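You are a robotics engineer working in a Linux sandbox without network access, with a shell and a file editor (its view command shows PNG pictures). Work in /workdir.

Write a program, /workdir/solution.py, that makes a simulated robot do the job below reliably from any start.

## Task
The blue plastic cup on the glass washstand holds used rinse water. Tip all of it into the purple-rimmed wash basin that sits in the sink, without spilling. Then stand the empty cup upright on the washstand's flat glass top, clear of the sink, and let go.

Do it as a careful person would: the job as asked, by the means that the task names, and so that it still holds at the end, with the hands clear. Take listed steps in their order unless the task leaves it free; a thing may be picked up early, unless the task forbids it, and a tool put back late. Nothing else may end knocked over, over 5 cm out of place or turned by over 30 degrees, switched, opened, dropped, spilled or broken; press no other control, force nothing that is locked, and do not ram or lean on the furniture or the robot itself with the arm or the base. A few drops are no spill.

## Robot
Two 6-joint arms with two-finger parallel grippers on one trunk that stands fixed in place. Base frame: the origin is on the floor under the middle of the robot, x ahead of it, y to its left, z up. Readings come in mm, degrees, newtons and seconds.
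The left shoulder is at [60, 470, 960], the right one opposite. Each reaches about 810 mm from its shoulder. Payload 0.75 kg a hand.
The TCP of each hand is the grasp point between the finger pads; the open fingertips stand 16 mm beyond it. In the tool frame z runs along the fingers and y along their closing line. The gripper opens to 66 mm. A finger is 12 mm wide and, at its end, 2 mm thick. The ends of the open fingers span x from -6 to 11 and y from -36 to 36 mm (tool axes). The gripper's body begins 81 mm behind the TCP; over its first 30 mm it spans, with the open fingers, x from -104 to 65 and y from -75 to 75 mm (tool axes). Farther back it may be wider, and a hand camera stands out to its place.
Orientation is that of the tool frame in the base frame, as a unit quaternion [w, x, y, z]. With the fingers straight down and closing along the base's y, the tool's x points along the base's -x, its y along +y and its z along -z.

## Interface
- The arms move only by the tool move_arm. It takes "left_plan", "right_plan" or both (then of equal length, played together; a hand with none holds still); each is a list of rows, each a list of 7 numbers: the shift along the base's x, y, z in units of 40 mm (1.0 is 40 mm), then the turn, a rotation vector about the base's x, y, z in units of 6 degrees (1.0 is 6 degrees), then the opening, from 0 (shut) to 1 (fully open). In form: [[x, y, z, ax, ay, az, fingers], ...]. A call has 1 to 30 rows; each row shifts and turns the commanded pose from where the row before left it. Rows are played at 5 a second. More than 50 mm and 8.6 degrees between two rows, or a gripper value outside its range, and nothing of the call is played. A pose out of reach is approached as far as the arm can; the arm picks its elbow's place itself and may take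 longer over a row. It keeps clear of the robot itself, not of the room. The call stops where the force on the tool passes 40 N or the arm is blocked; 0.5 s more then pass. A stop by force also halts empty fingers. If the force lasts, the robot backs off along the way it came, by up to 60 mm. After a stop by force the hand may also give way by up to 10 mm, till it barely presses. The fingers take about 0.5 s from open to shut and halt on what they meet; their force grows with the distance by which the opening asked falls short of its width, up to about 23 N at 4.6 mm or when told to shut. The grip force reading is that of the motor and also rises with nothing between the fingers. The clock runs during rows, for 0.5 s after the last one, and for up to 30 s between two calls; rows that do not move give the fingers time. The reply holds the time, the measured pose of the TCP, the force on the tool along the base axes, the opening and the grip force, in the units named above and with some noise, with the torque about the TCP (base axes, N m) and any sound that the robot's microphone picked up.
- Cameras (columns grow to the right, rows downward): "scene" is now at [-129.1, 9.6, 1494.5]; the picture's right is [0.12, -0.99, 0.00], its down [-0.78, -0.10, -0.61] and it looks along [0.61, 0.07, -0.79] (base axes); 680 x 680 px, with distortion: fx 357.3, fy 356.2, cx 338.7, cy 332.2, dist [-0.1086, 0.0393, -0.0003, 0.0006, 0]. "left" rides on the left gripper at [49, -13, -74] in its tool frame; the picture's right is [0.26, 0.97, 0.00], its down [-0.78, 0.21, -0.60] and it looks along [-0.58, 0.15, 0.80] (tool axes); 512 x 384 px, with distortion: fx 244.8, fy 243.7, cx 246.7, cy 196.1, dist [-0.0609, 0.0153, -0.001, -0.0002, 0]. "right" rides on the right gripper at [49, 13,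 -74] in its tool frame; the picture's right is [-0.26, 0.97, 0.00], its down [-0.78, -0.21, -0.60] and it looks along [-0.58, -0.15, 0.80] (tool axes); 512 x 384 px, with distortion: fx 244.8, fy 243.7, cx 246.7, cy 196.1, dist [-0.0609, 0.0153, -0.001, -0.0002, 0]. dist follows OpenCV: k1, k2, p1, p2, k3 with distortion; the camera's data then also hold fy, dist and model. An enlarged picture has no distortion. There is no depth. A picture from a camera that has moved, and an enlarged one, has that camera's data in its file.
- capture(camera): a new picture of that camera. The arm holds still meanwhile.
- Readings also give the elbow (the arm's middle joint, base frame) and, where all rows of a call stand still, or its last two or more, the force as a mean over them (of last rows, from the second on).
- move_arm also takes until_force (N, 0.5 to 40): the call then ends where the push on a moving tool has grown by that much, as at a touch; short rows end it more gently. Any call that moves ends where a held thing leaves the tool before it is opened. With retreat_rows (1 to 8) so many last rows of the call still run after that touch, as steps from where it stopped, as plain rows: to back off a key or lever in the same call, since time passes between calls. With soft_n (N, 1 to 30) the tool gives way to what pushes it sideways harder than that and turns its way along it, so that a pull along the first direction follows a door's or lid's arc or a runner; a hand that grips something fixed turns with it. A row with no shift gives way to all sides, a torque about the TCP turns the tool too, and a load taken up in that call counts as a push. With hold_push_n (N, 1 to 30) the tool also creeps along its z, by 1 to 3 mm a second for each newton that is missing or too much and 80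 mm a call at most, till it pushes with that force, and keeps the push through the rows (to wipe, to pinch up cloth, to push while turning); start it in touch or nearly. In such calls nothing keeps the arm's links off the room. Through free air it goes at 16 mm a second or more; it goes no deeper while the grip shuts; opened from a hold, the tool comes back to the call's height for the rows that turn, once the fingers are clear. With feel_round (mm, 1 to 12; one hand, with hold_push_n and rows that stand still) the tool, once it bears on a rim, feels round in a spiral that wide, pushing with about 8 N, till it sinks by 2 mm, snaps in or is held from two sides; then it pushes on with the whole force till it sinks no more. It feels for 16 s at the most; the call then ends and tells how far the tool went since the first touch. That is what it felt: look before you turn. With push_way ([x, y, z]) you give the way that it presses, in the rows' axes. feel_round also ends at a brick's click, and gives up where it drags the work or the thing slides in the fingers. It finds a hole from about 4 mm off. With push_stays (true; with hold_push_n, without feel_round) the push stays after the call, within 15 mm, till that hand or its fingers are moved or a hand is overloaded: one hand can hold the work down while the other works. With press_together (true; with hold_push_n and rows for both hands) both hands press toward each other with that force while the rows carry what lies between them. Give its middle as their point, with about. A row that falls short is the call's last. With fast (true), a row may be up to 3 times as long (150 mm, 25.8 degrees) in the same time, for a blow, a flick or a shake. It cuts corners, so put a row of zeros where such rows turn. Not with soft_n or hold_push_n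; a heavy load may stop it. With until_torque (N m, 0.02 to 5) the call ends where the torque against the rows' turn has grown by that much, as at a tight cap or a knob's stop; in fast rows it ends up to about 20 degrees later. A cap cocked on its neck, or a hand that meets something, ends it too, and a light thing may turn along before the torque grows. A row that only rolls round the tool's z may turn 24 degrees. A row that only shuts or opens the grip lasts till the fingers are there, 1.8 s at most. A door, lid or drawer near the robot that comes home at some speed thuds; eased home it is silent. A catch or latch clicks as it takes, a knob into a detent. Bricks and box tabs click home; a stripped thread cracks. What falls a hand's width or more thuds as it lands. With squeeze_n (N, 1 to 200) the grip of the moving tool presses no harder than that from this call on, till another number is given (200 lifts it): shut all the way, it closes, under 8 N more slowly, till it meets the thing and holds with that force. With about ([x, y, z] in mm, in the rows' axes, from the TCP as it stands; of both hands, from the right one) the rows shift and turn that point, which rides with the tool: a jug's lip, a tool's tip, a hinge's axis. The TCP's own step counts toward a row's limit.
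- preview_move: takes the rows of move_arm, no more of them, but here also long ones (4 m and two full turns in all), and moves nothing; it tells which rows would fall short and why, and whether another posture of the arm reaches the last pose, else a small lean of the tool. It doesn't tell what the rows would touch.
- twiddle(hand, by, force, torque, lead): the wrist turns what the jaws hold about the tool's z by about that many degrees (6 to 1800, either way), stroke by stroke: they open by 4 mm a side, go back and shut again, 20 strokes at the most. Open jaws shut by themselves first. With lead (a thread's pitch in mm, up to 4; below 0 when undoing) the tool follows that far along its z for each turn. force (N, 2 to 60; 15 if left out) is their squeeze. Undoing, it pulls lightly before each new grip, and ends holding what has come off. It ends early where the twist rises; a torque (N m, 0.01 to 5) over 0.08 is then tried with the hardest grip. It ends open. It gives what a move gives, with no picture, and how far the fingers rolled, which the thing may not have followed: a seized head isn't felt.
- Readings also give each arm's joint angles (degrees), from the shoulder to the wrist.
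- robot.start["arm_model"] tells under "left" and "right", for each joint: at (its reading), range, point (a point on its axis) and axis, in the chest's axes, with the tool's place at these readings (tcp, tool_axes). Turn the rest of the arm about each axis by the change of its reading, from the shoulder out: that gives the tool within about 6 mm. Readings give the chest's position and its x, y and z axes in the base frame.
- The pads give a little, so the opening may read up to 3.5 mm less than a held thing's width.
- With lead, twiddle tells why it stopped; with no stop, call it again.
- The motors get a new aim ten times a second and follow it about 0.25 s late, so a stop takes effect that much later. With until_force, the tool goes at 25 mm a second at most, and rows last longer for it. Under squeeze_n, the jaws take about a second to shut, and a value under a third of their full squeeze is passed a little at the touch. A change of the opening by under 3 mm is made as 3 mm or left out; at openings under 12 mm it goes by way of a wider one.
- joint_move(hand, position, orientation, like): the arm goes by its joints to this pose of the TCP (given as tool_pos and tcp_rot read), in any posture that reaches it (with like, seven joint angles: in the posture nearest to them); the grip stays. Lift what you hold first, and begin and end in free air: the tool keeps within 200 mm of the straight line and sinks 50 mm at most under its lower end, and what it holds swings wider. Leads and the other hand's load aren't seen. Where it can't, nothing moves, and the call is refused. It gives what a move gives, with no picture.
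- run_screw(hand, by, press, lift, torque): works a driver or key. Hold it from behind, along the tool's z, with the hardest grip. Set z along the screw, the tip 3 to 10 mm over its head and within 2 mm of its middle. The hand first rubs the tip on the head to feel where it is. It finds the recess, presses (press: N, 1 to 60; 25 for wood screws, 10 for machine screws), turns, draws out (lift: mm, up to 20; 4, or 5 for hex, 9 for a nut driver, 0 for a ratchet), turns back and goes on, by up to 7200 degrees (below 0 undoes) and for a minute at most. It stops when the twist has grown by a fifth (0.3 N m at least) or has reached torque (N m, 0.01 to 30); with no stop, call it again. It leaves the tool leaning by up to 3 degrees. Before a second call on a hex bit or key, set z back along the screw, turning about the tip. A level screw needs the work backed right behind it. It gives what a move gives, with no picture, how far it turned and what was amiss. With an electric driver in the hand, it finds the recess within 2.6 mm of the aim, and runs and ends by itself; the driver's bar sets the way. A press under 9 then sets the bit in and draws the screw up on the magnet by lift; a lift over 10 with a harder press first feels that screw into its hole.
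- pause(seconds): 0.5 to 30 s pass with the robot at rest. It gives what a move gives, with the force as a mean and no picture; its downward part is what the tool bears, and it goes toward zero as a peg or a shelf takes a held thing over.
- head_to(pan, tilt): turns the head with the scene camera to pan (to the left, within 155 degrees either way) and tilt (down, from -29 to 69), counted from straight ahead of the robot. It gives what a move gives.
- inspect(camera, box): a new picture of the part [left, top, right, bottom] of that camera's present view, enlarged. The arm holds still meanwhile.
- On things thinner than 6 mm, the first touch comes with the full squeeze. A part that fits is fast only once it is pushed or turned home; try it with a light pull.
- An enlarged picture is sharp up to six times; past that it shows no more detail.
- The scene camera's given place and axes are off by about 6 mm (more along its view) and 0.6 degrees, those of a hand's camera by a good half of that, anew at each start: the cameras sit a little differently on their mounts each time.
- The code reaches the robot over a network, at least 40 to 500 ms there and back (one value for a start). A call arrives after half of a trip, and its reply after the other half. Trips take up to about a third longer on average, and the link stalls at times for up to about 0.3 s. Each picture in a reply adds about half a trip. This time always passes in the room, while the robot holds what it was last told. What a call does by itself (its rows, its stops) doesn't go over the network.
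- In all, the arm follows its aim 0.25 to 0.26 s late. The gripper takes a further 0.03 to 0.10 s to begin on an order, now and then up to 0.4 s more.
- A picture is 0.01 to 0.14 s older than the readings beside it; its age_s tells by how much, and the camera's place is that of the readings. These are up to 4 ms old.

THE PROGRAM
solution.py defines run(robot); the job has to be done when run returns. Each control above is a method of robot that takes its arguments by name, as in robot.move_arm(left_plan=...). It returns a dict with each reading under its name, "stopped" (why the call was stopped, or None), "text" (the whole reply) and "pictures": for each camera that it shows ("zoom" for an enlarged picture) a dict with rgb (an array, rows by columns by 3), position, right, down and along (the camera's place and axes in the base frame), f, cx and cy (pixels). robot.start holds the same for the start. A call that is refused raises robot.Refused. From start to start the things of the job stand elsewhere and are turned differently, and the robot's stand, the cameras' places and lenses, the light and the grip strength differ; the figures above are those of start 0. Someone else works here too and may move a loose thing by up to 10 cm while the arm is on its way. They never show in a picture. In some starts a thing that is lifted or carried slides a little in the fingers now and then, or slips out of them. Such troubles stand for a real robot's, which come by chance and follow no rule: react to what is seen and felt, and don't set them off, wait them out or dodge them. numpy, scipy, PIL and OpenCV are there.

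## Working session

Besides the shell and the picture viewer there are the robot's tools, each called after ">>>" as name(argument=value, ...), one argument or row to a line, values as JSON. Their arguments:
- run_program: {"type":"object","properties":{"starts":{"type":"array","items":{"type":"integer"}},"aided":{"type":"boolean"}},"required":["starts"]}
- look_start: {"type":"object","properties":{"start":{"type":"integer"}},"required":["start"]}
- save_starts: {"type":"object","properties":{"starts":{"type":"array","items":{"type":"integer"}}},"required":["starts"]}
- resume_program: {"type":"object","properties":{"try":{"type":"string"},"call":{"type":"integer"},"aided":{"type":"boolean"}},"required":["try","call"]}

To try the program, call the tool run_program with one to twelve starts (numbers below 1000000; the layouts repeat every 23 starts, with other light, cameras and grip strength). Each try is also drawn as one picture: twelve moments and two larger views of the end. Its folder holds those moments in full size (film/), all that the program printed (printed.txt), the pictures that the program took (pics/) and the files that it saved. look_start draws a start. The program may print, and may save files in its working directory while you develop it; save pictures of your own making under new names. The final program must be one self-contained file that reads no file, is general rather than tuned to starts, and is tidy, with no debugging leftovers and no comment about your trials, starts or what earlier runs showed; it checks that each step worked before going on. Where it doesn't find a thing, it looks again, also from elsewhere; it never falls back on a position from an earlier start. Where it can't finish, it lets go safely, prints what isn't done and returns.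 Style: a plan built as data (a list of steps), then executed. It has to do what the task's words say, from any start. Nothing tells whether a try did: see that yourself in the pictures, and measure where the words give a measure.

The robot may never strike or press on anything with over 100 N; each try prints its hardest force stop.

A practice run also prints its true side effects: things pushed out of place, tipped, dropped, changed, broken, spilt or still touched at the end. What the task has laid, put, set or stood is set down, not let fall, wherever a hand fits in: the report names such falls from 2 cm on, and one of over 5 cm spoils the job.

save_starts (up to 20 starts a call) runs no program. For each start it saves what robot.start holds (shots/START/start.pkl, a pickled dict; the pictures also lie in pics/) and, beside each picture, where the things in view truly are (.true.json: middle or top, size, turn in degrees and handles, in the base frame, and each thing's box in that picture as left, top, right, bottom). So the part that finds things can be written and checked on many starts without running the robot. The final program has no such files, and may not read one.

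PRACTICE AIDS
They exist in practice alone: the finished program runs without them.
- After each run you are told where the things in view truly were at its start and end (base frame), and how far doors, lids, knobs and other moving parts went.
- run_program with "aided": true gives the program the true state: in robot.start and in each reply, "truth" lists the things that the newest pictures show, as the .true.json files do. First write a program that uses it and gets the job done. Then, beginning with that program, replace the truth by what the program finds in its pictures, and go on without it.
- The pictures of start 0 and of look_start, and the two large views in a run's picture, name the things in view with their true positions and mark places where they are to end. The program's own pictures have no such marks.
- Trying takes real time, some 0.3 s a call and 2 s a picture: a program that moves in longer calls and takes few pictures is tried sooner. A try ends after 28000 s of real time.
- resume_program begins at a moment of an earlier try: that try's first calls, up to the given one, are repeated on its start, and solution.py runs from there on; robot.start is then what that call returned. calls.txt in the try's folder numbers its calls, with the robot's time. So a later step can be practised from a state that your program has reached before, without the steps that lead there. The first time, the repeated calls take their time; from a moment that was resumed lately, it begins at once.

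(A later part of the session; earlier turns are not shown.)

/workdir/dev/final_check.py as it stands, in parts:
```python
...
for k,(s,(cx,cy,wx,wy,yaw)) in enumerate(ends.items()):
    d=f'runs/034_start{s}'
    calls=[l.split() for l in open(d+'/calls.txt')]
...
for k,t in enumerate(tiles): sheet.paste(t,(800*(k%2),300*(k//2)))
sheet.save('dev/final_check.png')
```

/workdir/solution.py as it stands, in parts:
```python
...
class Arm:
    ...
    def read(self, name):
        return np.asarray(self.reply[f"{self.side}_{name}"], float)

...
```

>>> run_program(
  starts=[524,525,526,527,528,529,530,531,532,533,534,536],
)

```text
start 524: the program ran to its end; ended at 138 s after 77 calls; force stops 0; side effects: none; picture: runs/035_start524/film.png
truly, at the start (base frame, mm): plastic cup middle [359.0, 332.0, 930.0], turned -6.0 degrees; purple-rimmed wash basin middle [486.0, 107.0, 846.0], turned -42.0 degrees; amber glass washstand middle [512.0, 113.0, 490.0], turned -45.0 degrees; wiping rag middle [507.0, 383.0, 896.0], its own corners [[447.0, 468.0, 881.0], [431.0, 391.0, 890.0], [551.0, 327.0, 887.0], [537.0, 367.0, 883.0]], 38% lying open; animal print curtain middle [590.0, 324.0, 1465.0], its own corners [[341.0, 540.0, 1137.0], [836.0, 89.0, 1131.0], [849.0, 62.0, 1800.0], [356.0, 554.0, 1800.0]], 5% lying open
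truly, at the end (base frame, mm): plastic cup middle [361.0, 342.0, 930.0], turned -5.0 degrees; purple-rimmed wash basin middle [486.0, 107.0, 846.0], turned -42.0 degrees; amber glass washstand middle [512.0, 113.0, 490.0], turned -45.0 degrees; wiping rag middle [507.0, 383.0, 896.0], its own corners [[447.0, 468.0, 881.0], [431.0, 391.0, 890.0], [551.0, 327.0, 887.0], [537.0, 367.0, 883.0]], 38% lying open; animal print curtain middle [590.0, 324.0, 1465.0], its own corners [[341.0, 540.0, 1137.0], [836.0, 89.0, 1131.0], [849.0, 62.0, 1800.0], [356.0, 554.0, 1800.0]], 5% lying open
truly, parts that move: mixer lever turns from 0 (shut) to 28 (open) degrees: -0 at the start, -0 to -0 on the way, -0 at the end; mixer collar turns from -60 (shut) to 60 (open) degrees: 50.2 at the start, 50.2 to 50.2 on the way, 50.2 at the end; low wall tap lever turns from 0 (shut) to 80 (open) degrees: 0 at the start, 0 to 0 on the way, 0 at the end
Done: the water is in the basin, and the empty cup stands on the glass.

start 525: the program ran to its end; ended at 208 s after 130 calls; force stops 0; side effects: none; picture: runs/035_start525/film.png
truly, at the start (base frame, mm): plastic cup middle [344.0, 323.0, 930.0], turned -135.0 degrees; purple-rimmed wash basin middle [486.0, 107.0, 846.0], turned -42.0 degrees; amber glass washstand middle [512.0, 113.0, 490.0], turned -45.0 degrees; wiping rag middle [507.0, 383.0, 896.0], its own corners [[447.0, 468.0, 881.0], [431.0, 391.0, 890.0], [551.0, 327.0, 887.0], [537.0, 367.0, 883.0]], 38% lying open; animal print curtain middle [590.0, 324.0, 1465.0], its own corners [[341.0, 540.0, 1137.0], [836.0, 89.0, 1131.0], [849.0, 62.0, 1800.0], [356.0, 554.0, 1800.0]], 5% lying open
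truly, at the end (base frame, mm): plastic cup middle [363.0, 341.0, 930.0], turned -137.0 degrees; purple-rimmed wash basin middle [486.0, 107.0, 846.0], turned -42.0 degrees; amber glass washstand middle [512.0, 113.0, 490.0], turned -45.0 degrees; wiping rag middle [507.0, 383.0, 896.0], its own corners [[447.0, 468.0, 881.0], [431.0, 391.0, 890.0], [551.0, 327.0, 887.0], [537.0, 367.0, 883.0]], 38% lying open; animal print curtain middle [590.0, 324.0, 1465.0], its own corners [[341.0, 540.0, 1137.0], [836.0, 89.0, 1131.0], [849.0, 62.0, 1800.0], [356.0, 554.0, 1800.0]], 5% lying open
truly, parts that move: low wall tap lever turns from 0 (shut) to 80 (open) degrees: 0 at the start, 0 to 0 on the way, 0 at the end; mixer collar turns from -60 (shut) to 60 (open) degrees: 50.2 at the start, 50.2 to 50.2 on the way, 50.2 at the end; mixer lever turns from 0 (shut) to 28 (open) degrees: -0 at the start, -0 to -0 on the way, -0 at the end
Could not carry the cup over the basin: the cup has slipped in the fingers and is to be taken anew.
Done: the water is in the basin, and the empty cup stands on the glass.

start 526: the program ran to its end; ended at 136 s after 71 calls; force stops 0; side effects: none; picture: runs/035_start526/film.png
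truly, at the start (base frame, mm): plastic cup middle [358.0, 371.0, 930.0], turned 57.0 degrees; purple-rimmed wash basin middle [486.0, 107.0, 846.0], turned -42.0 degrees; amber glass washstand middle [512.0, 113.0, 490.0], turned -45.0 degrees; wiping rag middle [507.0, 383.0, 896.0], its own corners [[447.0, 468.0, 881.0], [431.0, 391.0, 890.0], [551.0, 327.0, 887.0], [537.0, 367.0, 883.0]], 38% lying open; animal print curtain middle [590.0, 324.0, 1465.0], its own corners [[341.0, 540.0, 1137.0], [836.0, 89.0, 1131.0], [849.0, 62.0, 1800.0], [356.0, 554.0, 1800.0]], 5% lying open
truly, at the end (base frame, mm): plastic cup middle [371.0, 360.0, 930.0], turned 55.0 degrees; purple-rimmed wash basin middle [486.0, 107.0, 846.0], turned -42.0 degrees; amber glass washstand middle [512.0, 113.0, 490.0], turned -45.0 degrees; wiping rag middle [507.0, 383.0, 896.0], its own corners [[447.0, 468.0, 881.0], [431.0, 391.0, 890.0], [551.0, 327.0, 887.0], [537.0, 367.0, 883.0]], 38% lying open; animal print curtain middle [590.0, 324.0, 1465.0], its own corners [[341.0, 540.0, 1137.0], [836.0, 89.0, 1131.0], [849.0, 62.0, 1800.0], [356.0, 554.0, 1800.0]], 5% lying open
truly, parts that move: low wall tap lever turns from 0 (shut) to 80 (open) degrees: 0 at the start, 0 to 0 on the way, 0 at the end; mixer collar turns from -60 (shut) to 60 (open) degrees: 50.2 at the start, 50.2 to 50.2 on the way, 50.2 at the end; mixer lever turns from 0 (shut) to 28 (open) degrees: -0 at the start, -0 to -0 on the way, -0 at the end
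Done: the water is in the basin, and the empty cup stands on the glass.

start 527: the program ran to its end; ended at 132 s after 74 calls; force stops 0; side effects: none; picture: runs/035_start527/film.png
truly, at the start (base frame, mm): plastic cup middle [363.0, 323.0, 930.0], turned 16.0 degrees; purple-rimmed wash basin middle [486.0, 107.0, 846.0], turned -42.0 degrees; amber glass washstand middle [512.0, 113.0, 490.0], turned -45.0 degrees; wiping rag middle [507.0, 383.0, 896.0], its own corners [[447.0, 468.0, 881.0], [431.0, 391.0, 890.0], [551.0, 327.0, 887.0], [537.0, 367.0, 883.0]], 38% lying open; animal print curtain middle [590.0, 324.0, 1465.0], its own corners [[341.0, 540.0, 1137.0], [836.0, 89.0, 1131.0], [849.0, 62.0, 1800.0], [356.0, 554.0, 1800.0]], 5% lying open
truly, at the end (base frame, mm): plastic cup middle [358.0, 341.0, 930.0], turned 18.0 degrees; purple-rimmed wash basin middle [486.0, 107.0, 846.0], turned -42.0 degrees; amber glass washstand middle [512.0, 113.0, 490.0], turned -45.0 degrees; wiping rag middle [507.0, 383.0, 896.0], its own corners [[447.0, 468.0, 881.0], [431.0, 391.0, 890.0], [551.0, 327.0, 887.0], [537.0, 367.0, 883.0]], 38% lying open; animal print curtain middle [590.0, 324.0, 1465.0], its own corners [[341.0, 540.0, 1137.0], [836.0, 89.0, 1131.0], [849.0, 62.0, 1800.0], [356.0, 554.0, 1800.0]], 5% lying open
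truly, parts that move: mixer lever turns from 0 (shut) to 28 (open) degrees: -0 at the start, -0 to -0 on the way, -0 at the end; mixer collar turns from -60 (shut) to 60 (open) degrees: 50.2 at the start, 50.2 to 50.2 on the way, 50.2 at the end; low wall tap lever turns from 0 (shut) to 80 (open) degrees: 0 at the start, 0 to 0 on the way, 0 at the end
Done: the water is in the basin, and the empty cup stands on the glass.

start 528: the program ran to its end; ended at 153 s after 72 calls; force stops 0; side effects: none; picture: runs/035_start528/film.png
truly, at the start (base frame, mm): plastic cup middle [419.0, 332.0, 930.0], turned -44.0 degrees; purple-rimmed wash basin middle [522.0, 72.0, 846.0], turned -42.0 degrees; amber glass washstand middle [548.0, 77.0, 490.0], turned -45.0 degrees; wiping rag middle [542.0, 347.0, 896.0], its own corners [[482.0, 432.0, 881.0], [467.0, 356.0, 890.0], [586.0, 291.0, 887.0], [573.0, 332.0, 883.0]], 38% lying open; animal print curtain middle [625.0, 289.0, 1465.0], its own corners [[377.0, 504.0, 1137.0], [871.0, 53.0, 1131.0], [885.0, 26.0, 1800.0], [392.0, 519.0, 1800.0]], 5% lying open
truly, at the end (base frame, mm): plastic cup middle [421.0, 335.0, 930.0], turned -43.0 degrees; purple-rimmed wash basin middle [522.0, 72.0, 846.0], turned -42.0 degrees; amber glass washstand middle [548.0, 77.0, 490.0], turned -45.0 degrees; wiping rag middle [542.0, 347.0, 896.0], its own corners [[482.0, 432.0, 881.0], [467.0, 356.0, 890.0], [586.0, 291.0, 887.0], [573.0, 332.0, 883.0]], 38% lying open; animal print curtain middle [625.0, 289.0, 1465.0], its own corners [[377.0, 504.0, 1137.0], [871.0, 53.0, 1131.0], [885.0, 26.0, 1800.0], [392.0, 519.0, 1800.0]], 5% lying open
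truly, parts that move: mixer collar turns from -60 (shut) to 60 (open) degrees: 50.2 at the start, 50.2 to 50.2 on the way, 50.2 at the end; mixer lever turns from 0 (shut) to 28 (open) degrees: -0 at the start, -0 to -0 on the way, -0 at the end; low wall tap lever turns from 0 (shut) to 80 (open) degrees: 0 at the start, 0 to 0 on the way, 0 at the end
Done: the water is in the basin, and the empty cup stands on the glass.

start 529: the program ran to its end; ended at 147 s after 71 calls; force stops 0; side effects: none; picture: runs/035_start529/film.png
truly, at the start (base frame, mm): plastic cup middle [364.0, 377.0, 930.0], turned 59.0 degrees; purple-rimmed wash basin middle [486.0, 107.0, 846.0], turned -42.0 degrees; amber glass washstand middle [512.0, 113.0, 490.0], turned -45.0 degrees; wiping rag middle [507.0, 383.0, 896.0], its own corners [[447.0, 468.0, 881.0], [431.0, 391.0, 890.0], [551.0, 327.0, 887.0], [537.0, 367.0, 883.0]], 38% lying open; animal print curtain middle [590.0, 324.0, 1465.0], its own corners [[341.0, 540.0, 1137.0], [836.0, 89.0, 1131.0], [849.0, 62.0, 1800.0], [356.0, 554.0, 1800.0]], 5% lying open
truly, at the end (base frame, mm): plastic cup middle [379.0, 366.0, 930.0], turned 53.0 degrees; purple-rimmed wash basin middle [486.0, 107.0, 846.0], turned -42.0 degrees; amber glass washstand middle [512.0, 113.0, 490.0], turned -45.0 degrees; wiping rag middle [507.0, 383.0, 896.0], its own corners [[447.0, 468.0, 881.0], [431.0, 391.0, 890.0], [551.0, 327.0, 887.0], [537.0, 367.0, 883.0]], 38% lying open; animal print curtain middle [590.0, 324.0, 1465.0], its own corners [[341.0, 540.0, 1137.0], [836.0, 89.0, 1131.0], [849.0, 62.0, 1800.0], [356.0, 554.0, 1800.0]], 5% lying open
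truly, parts that move: low wall tap lever turns from 0 (shut) to 80 (open) degrees: 0 at the start, 0 to 0 on the way, 0 at the end; mixer collar turns from -60 (shut) to 60 (open) degrees: 50.2 at the start, 50.2 to 50.2 on the way, 50.2 at the end; mixer lever turns from 0 (shut) to 28 (open) degrees: -0 at the start, -0 to -0 on the way, -0 at the end
Done: the water is in the basin, and the empty cup stands on the glass.

start 530: the program ran to its end; ended at 127 s after 69 calls; force stops 0; side effects: none; picture: runs/035_start530/film.png
truly, at the start (base frame, mm): plastic cup middle [319.0, 312.0, 930.0], turned 41.0 degrees; purple-rimmed wash basin middle [486.0, 107.0, 846.0], turned -42.0 degrees; amber glass washstand middle [512.0, 113.0, 490.0], turned -45.0 degrees; wiping rag middle [507.0, 383.0, 896.0], its own corners [[447.0, 468.0, 881.0], [431.0, 391.0, 890.0], [551.0, 327.0, 887.0], [537.0, 367.0, 883.0]], 38% lying open; animal print curtain middle [590.0, 324.0, 1465.0], its own corners [[341.0, 540.0, 1137.0], [836.0, 89.0, 1131.0], [849.0, 62.0, 1800.0], [356.0, 554.0, 1800.0]], 5% lying open
truly, at the end (base frame, mm): plastic cup middle [358.0, 342.0, 930.0], turned 43.0 degrees; purple-rimmed wash basin middle [486.0, 107.0, 846.0], turned -42.0 degrees; amber glass washstand middle [512.0, 113.0, 490.0], turned -45.0 degrees; wiping rag middle [507.0, 383.0, 896.0], its own corners [[447.0, 468.0, 881.0], [431.0, 391.0, 890.0], [551.0, 327.0, 887.0], [537.0, 367.0, 883.0]], 38% lying open; animal print curtain middle [590.0, 324.0, 1465.0], its own corners [[341.0, 540.0, 1137.0], [836.0, 89.0, 1131.0], [849.0, 62.0, 1800.0], [356.0, 554.0, 1800.0]], 5% lying open
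truly, parts that move: low wall tap lever turns from 0 (shut) to 80 (open) degrees: 0 at the start, 0 to 0 on the way, 0 at the end; mixer collar turns from -60 (shut) to 60 (open) degrees: 50.2 at the start, 50.2 to 50.2 on the way, 50.2 at the end; mixer lever turns from 0 (shut) to 28 (open) degrees: -0 at the start, -0 to -0 on the way, -0 at the end
Done: the water is in the basin, and the empty cup stands on the glass.

start 531: the program ran to its end; ended at 133 s after 71 calls; force stops 0; side effects: none; picture: runs/035_start531/film.png
truly, at the start (base frame, mm): plastic cup middle [402.0, 318.0, 930.0], turned -36.0 degrees; purple-rimmed wash basin middle [522.0, 72.0, 846.0], turned -42.0 degrees; amber glass washstand middle [548.0, 77.0, 490.0], turned -45.0 degrees; wiping rag middle [542.0, 347.0, 896.0], its own corners [[482.0, 432.0, 881.0], [467.0, 356.0, 890.0], [586.0, 291.0, 887.0], [573.0, 332.0, 883.0]], 38% lying open; animal print curtain middle [625.0, 289.0, 1465.0], its own corners [[377.0, 504.0, 1137.0], [871.0, 53.0, 1131.0], [885.0, 26.0, 1800.0], [392.0, 519.0, 1800.0]], 5% lying open
truly, at the end (base frame, mm): plastic cup middle [407.0, 321.0, 930.0], turned -35.0 degrees; purple-rimmed wash basin middle [522.0, 72.0, 846.0], turned -42.0 degrees; amber glass washstand middle [548.0, 77.0, 490.0], turned -45.0 degrees; wiping rag middle [542.0, 347.0, 896.0], its own corners [[482.0, 432.0, 881.0], [467.0, 356.0, 890.0], [586.0, 291.0, 887.0], [573.0, 332.0, 883.0]], 38% lying open; animal print curtain middle [625.0, 289.0, 1465.0], its own corners [[377.0, 504.0, 1137.0], [871.0, 53.0, 1131.0], [885.0, 26.0, 1800.0], [392.0, 519.0, 1800.0]], 5% lying open
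truly, parts that move: mixer collar turns from -60 (shut) to 60 (open) degrees: 50.2 at the start, 50.2 to 50.2 on the way, 50.2 at the end; mixer lever turns from 0 (shut) to 28 (open) degrees: -0 at the start, -0 to -0 on the way, -0 at the end; low wall tap lever turns from 0 (shut) to 80 (open) degrees: 0 at the start, 0 to 0 on the way, 0 at the end
Done: the water is in the basin, and the empty cup stands on the glass.

start 532: the program ran to its end; ended at 136 s after 75 calls; force stops 0; side effects: none; picture: runs/035_start532/film.png
truly, at the start (base frame, mm): plastic cup middle [378.0, 371.0, 930.0], turned -49.0 degrees; purple-rimmed wash basin middle [486.0, 107.0, 846.0], turned -42.0 degrees; amber glass washstand middle [512.0, 113.0, 490.0], turned -45.0 degrees; wiping rag middle [507.0, 383.0, 896.0], its own corners [[447.0, 468.0, 881.0], [431.0, 391.0, 890.0], [551.0, 327.0, 887.0], [537.0, 367.0, 883.0]], 38% lying open; animal print curtain middle [590.0, 324.0, 1465.0], its own corners [[341.0, 540.0, 1137.0], [836.0, 89.0, 1131.0], [849.0, 62.0, 1800.0], [356.0, 554.0, 1800.0]], 5% lying open
truly, at the end (base frame, mm): plastic cup middle [382.0, 372.0, 930.0], turned -54.0 degrees; purple-rimmed wash basin middle [486.0, 107.0, 846.0], turned -42.0 degrees; amber glass washstand middle [512.0, 113.0, 490.0], turned -45.0 degrees; wiping rag middle [507.0, 383.0, 896.0], its own corners [[447.0, 468.0, 881.0], [431.0, 391.0, 890.0], [551.0, 327.0, 887.0], [537.0, 367.0, 883.0]], 38% lying open; animal print curtain middle [590.0, 324.0, 1465.0], its own corners [[341.0, 540.0, 1137.0], [836.0, 89.0, 1131.0], [849.0, 62.0, 1800.0], [356.0, 554.0, 1800.0]], 5% lying open
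truly, parts that move: low wall tap lever turns from 0 (shut) to 80 (open) degrees: 0 at the start, 0 to 0 on the way, 0 at the end; mixer collar turns from -60 (shut) to 60 (open) degrees: 50.2 at the start, 50.2 to 50.2 on the way, 50.2 at the end; mixer lever turns from 0 (shut) to 28 (open) degrees: -0 at the start, -0 to -0 on the way, -0 at the end
Done: the water is in the basin, and the empty cup stands on the glass.

start 533: the program ran to its end; ended at 152 s after 71 calls; force stops 0; side effects: none; picture: runs/035_start533/film.png
truly, at the start (base frame, mm): plastic cup middle [342.0, 332.0, 930.0], turned 87.0 degrees; purple-rimmed wash basin middle [486.0, 107.0, 846.0], turned -42.0 degrees; amber glass washstand middle [512.0, 113.0, 490.0], turned -45.0 degrees; wiping rag middle [507.0, 383.0, 896.0], its own corners [[447.0, 468.0, 881.0], [431.0, 391.0, 890.0], [551.0, 327.0, 887.0], [537.0, 367.0, 883.0]], 38% lying open; animal print curtain middle [590.0, 324.0, 1465.0], its own corners [[341.0, 540.0, 1137.0], [836.0, 89.0, 1131.0], [849.0, 62.0, 1800.0], [356.0, 554.0, 1800.0]], 5% lying open; mixer lever middle [711.0, 174.0, 998.0], turned to -0.0 degrees (shut 0.0, open 28.0); mixer collar middle [715.0, 184.0, 979.0], turned to 50.2 degrees (shut -60.0, open 60.0)
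truly, at the end (base frame, mm): plastic cup middle [363.0, 341.0, 930.0], turned 93.0 degrees; purple-rimmed wash basin middle [486.0, 107.0, 846.0], turned -42.0 degrees; amber glass washstand middle [512.0, 113.0, 490.0], turned -45.0 degrees; wiping rag middle [507.0, 383.0, 896.0], its own corners [[447.0, 468.0, 881.0], [431.0, 391.0, 890.0], [551.0, 327.0, 887.0], [537.0, 367.0, 883.0]], 38% lying open; animal print curtain middle [590.0, 324.0, 1465.0], its own corners [[341.0, 540.0, 1137.0], [836.0, 89.0, 1131.0], [849.0, 62.0, 1800.0], [356.0, 554.0, 1800.0]], 5% lying open; mixer lever middle [711.0, 174.0, 998.0], turned to -0.0 degrees (shut 0.0, open 28.0); mixer collar middle [715.0, 184.0, 979.0], turned to 50.2 degrees (shut -60.0, open 60.0)
truly, parts that move: mixer lever turns from 0 (shut) to 28 (open) degrees: -0 at the start, -0 to -0 on the way, -0 at the end; mixer collar turns from -60 (shut) to 60 (open) degrees: 50.2 at the start, 50.2 to 50.2 on the way, 50.2 at the end; low wall tap lever turns from 0 (shut) to 80 (open) degrees: 0 at the start, 0 to 0 on the way, 0 at the end
Done: the water is in the basin, and the empty cup stands on the glass.

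start 534: the program ran to its end; ended at 125 s after 67 calls; force stops 0; side effects: none; picture: runs/035_start534/film.png
truly, at the start (base frame, mm): plastic cup middle [394.0, 301.0, 930.0], turned 98.0 degrees; purple-rimmed wash basin middle [557.0, 107.0, 846.0], turned -42.0 degrees; amber glass washstand middle [583.0, 113.0, 490.0], turned -45.0 degrees; wiping rag middle [577.0, 383.0, 896.0], its own corners [[518.0, 468.0, 881.0], [502.0, 391.0, 890.0], [621.0, 327.0, 887.0], [608.0, 367.0, 883.0]], 38% lying open
truly, at the end (base frame, mm): plastic cup middle [429.0, 343.0, 930.0], turned 103.0 degrees; purple-rimmed wash basin middle [557.0, 107.0, 846.0], turned -42.0 degrees; amber glass washstand middle [583.0, 113.0, 490.0], turned -45.0 degrees; wiping rag middle [577.0, 383.0, 896.0], its own corners [[518.0, 468.0, 881.0], [502.0, 391.0, 890.0], [621.0, 327.0, 887.0], [608.0, 367.0, 883.0]], 38% lying open
truly, parts that move: low wall tap lever turns from 0 (shut) to 80 (open) degrees: 0 at the start, 0 to 0 on the way, 0 at the end; mixer collar turns from -60 (shut) to 60 (open) degrees: 50.2 at the start, 50.2 to 50.2 on the way, 50.2 at the end; mixer lever turns from 0 (shut) to 28 (open) degrees: -0 at the start, -0 to -0 on the way, -0 at the end
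Done: the water is in the basin, and the empty cup stands on the glass.

start 536: the program ran to its end; ended at 158 s after 67 calls; force stops 0; side effects: none; picture: runs/035_start536/film.png
truly, at the start (base frame, mm): plastic cup middle [481.0, -4.0, 930.0], turned 98.0 degrees; purple-rimmed wash basin middle [420.0, -268.0, 846.0], turned -87.0 degrees; amber glass washstand middle [442.0, -283.0, 490.0], turned -90.0 degrees; mixer lever middle [626.0, -380.0, 998.0], turned to -0.0 degrees (shut 0.0, open 28.0); mixer collar middle [636.0, -375.0, 979.0], turned to 50.2 degrees (shut -60.0, open 60.0)
truly, at the end (base frame, mm): plastic cup middle [497.0, -14.0, 930.0], turned 87.0 degrees; purple-rimmed wash basin middle [420.0, -268.0, 846.0], turned -87.0 degrees; amber glass washstand middle [442.0, -283.0, 490.0], turned -90.0 degrees; mixer lever middle [626.0, -380.0, 998.0], turned to -0.0 degrees (shut 0.0, open 28.0); mixer collar middle [636.0, -375.0, 979.0], turned to 50.2 degrees (shut -60.0, open 60.0)
truly, parts that move: mixer lever turns from 0 (shut) to 28 (open) degrees: -0 at the start, -0 to -0 on the way, -0 at the end; mixer collar turns from -60 (shut) to 60 (open) degrees: 50.2 at the start, 50.2 to 50.2 on the way, 50.2 at the end; low wall tap lever turns from 0 (shut) to 80 (open) degrees: 0 at the start, 0 to 0 on the way, 0 at the end
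Done: the water is in the basin, and the empty cup stands on the glass.
```

```bash
cd /workdir && python3 - <<'EOF'
import re
s=open('dev/final_check.py').read()
s=re.sub(r"ends = \{.*?\}\n", """ends = {524:(361,342,512,113,-45),525:(363,341,512,113,-45),526:(371,360,512,113,-45),527:(358,341,512,113,-45),
528:(421,335,548,77,-45),529:(379,366,512,113,-45),530:(358,342,512,113,-45),531:(407,321,548,77,-45),
532:(382,372,512,113,-45),533:(363,341,512,113,-45),534:(429,343,583,113,-45),536:(497,-14,442,-283,-90)}
""", s, count=1, flags=re.S).replace('034_start','035_start').replace('s==513','s==536').replace("sheet.save(","sheet.resize((1280,1440)).save(")
open('dev/final_check2.py','w').write(s)
EOF
python3 dev/final_check2.py; OMP_NUM_THREADS=1 python3 dev/slides3.py 035; cmp solution.py runs/035_start536/solution.py && echo same file
```

```text
524 cup foot to basin middle 266 to washstand middle 274 pause at 79.0
525 cup foot to basin middle 264 to washstand middle 272 pause at 154.9
526 cup foot to basin middle 278 to washstand middle 284 pause at 79.1
527 cup foot to basin middle 267 to washstand middle 275 pause at 76.4
528 cup foot to basin middle 282 to washstand middle 288 pause at 90.0
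529 cup foot to basin middle 280 to washstand middle 286 pause at 80.8
530 cup foot to basin middle 268 to washstand middle 276 pause at 72.0
531 cup foot to basin middle 274 to washstand middle 282 pause at 77.5
532 cup foot to basin middle 285 to washstand middle 290 pause at 78.4
533 cup foot to basin middle 264 to washstand middle 272 pause at 85.1
534 cup foot to basin middle 268 to washstand middle 277 pause at 71.2
536 cup foot to basin middle 265 to washstand middle 275 pause at 89.9
035_start524 steady
035_start525 h 52 46 46 47 47 47 46 47 46 46 46 43 42 42 | pitch 38..42
035_start526 steady
035_start527 steady
035_start528 steady
035_start529 h 51 50 51 50 50 50 50 48 48 48 42 42 42 42 | pitch 29..40
035_start530 h 49 49 49 49 49 49 49 49 49 49 41 34 34 34 | pitch 38..40
035_start531 steady
035_start532 h 50 50 47 47 47 48 42 41 41 41 42 42 41 41 | pitch 38..41
035_start533 h 51 49 45 45 45 45 45 45 45 45 41 39 39 39 | pitch 38..43
035_start534 h 49 50 50 50 50 50 50 50 50 50 50 49 49 49 | pitch 34..39
035_start536 h 53 53 53 53 53 53 53 53 53 53 53 53 53 53 | pitch 38..39
same file
```

View /workdir/dev/final_check.png

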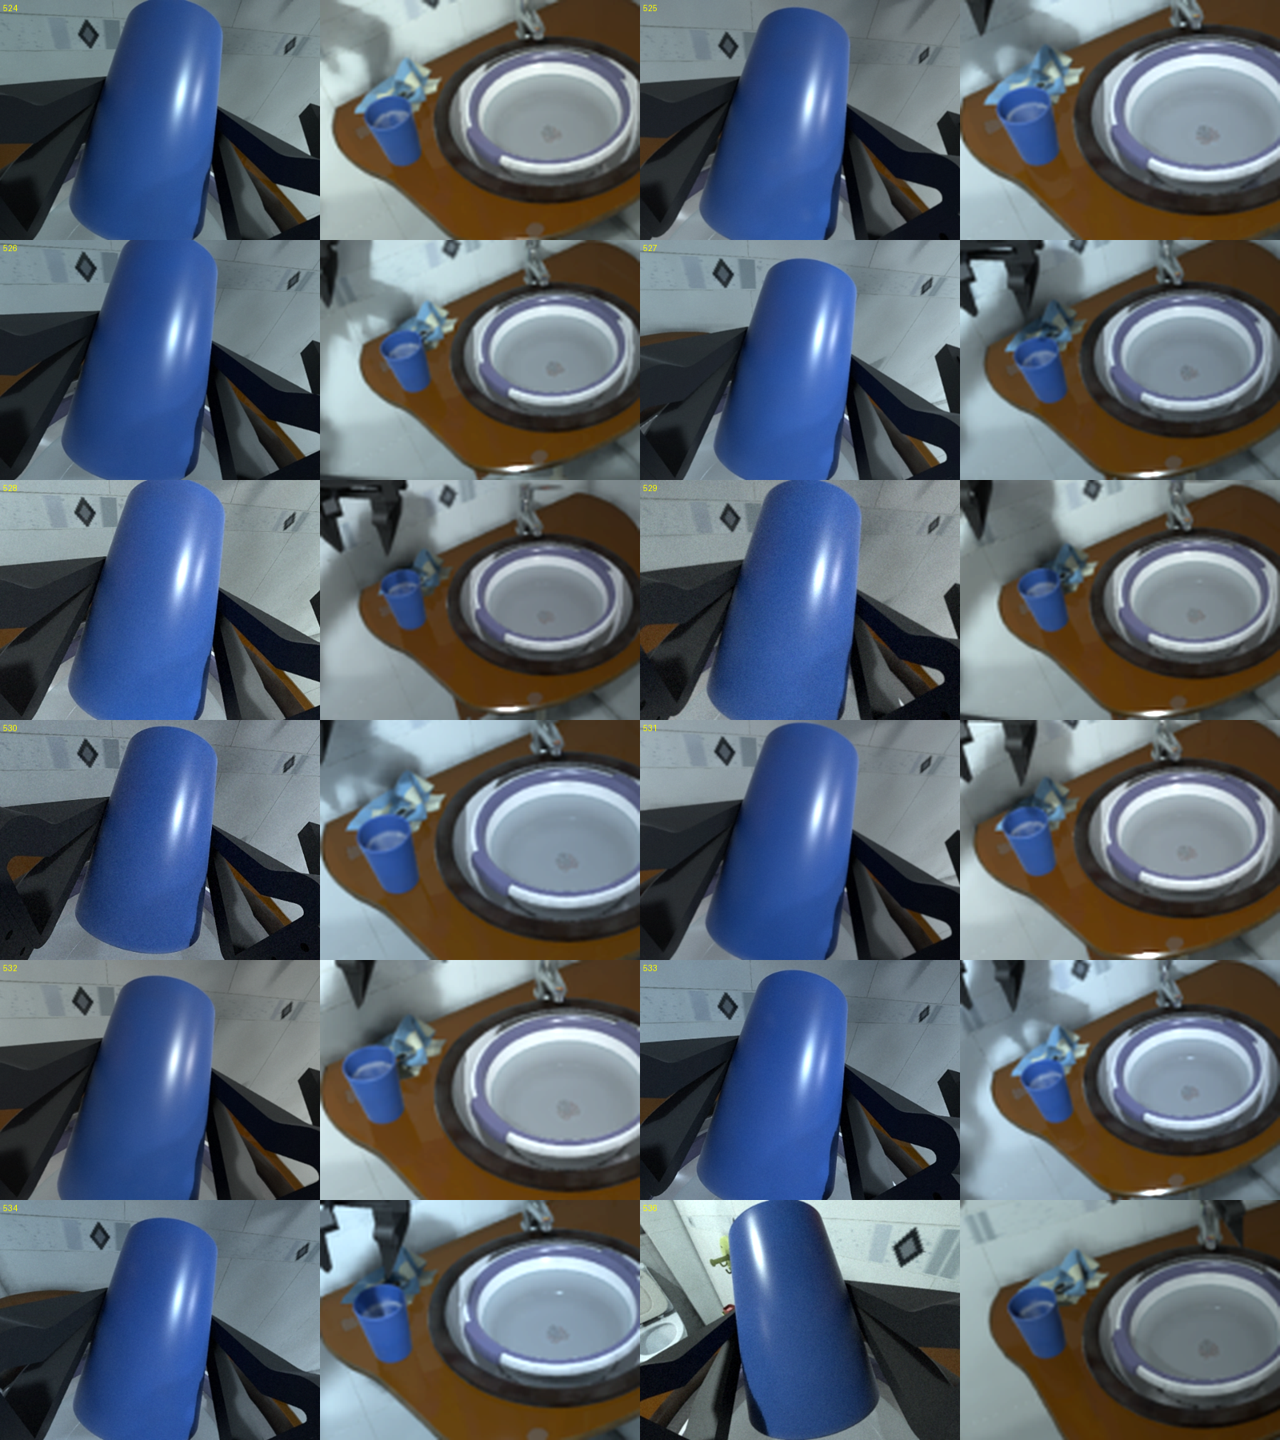

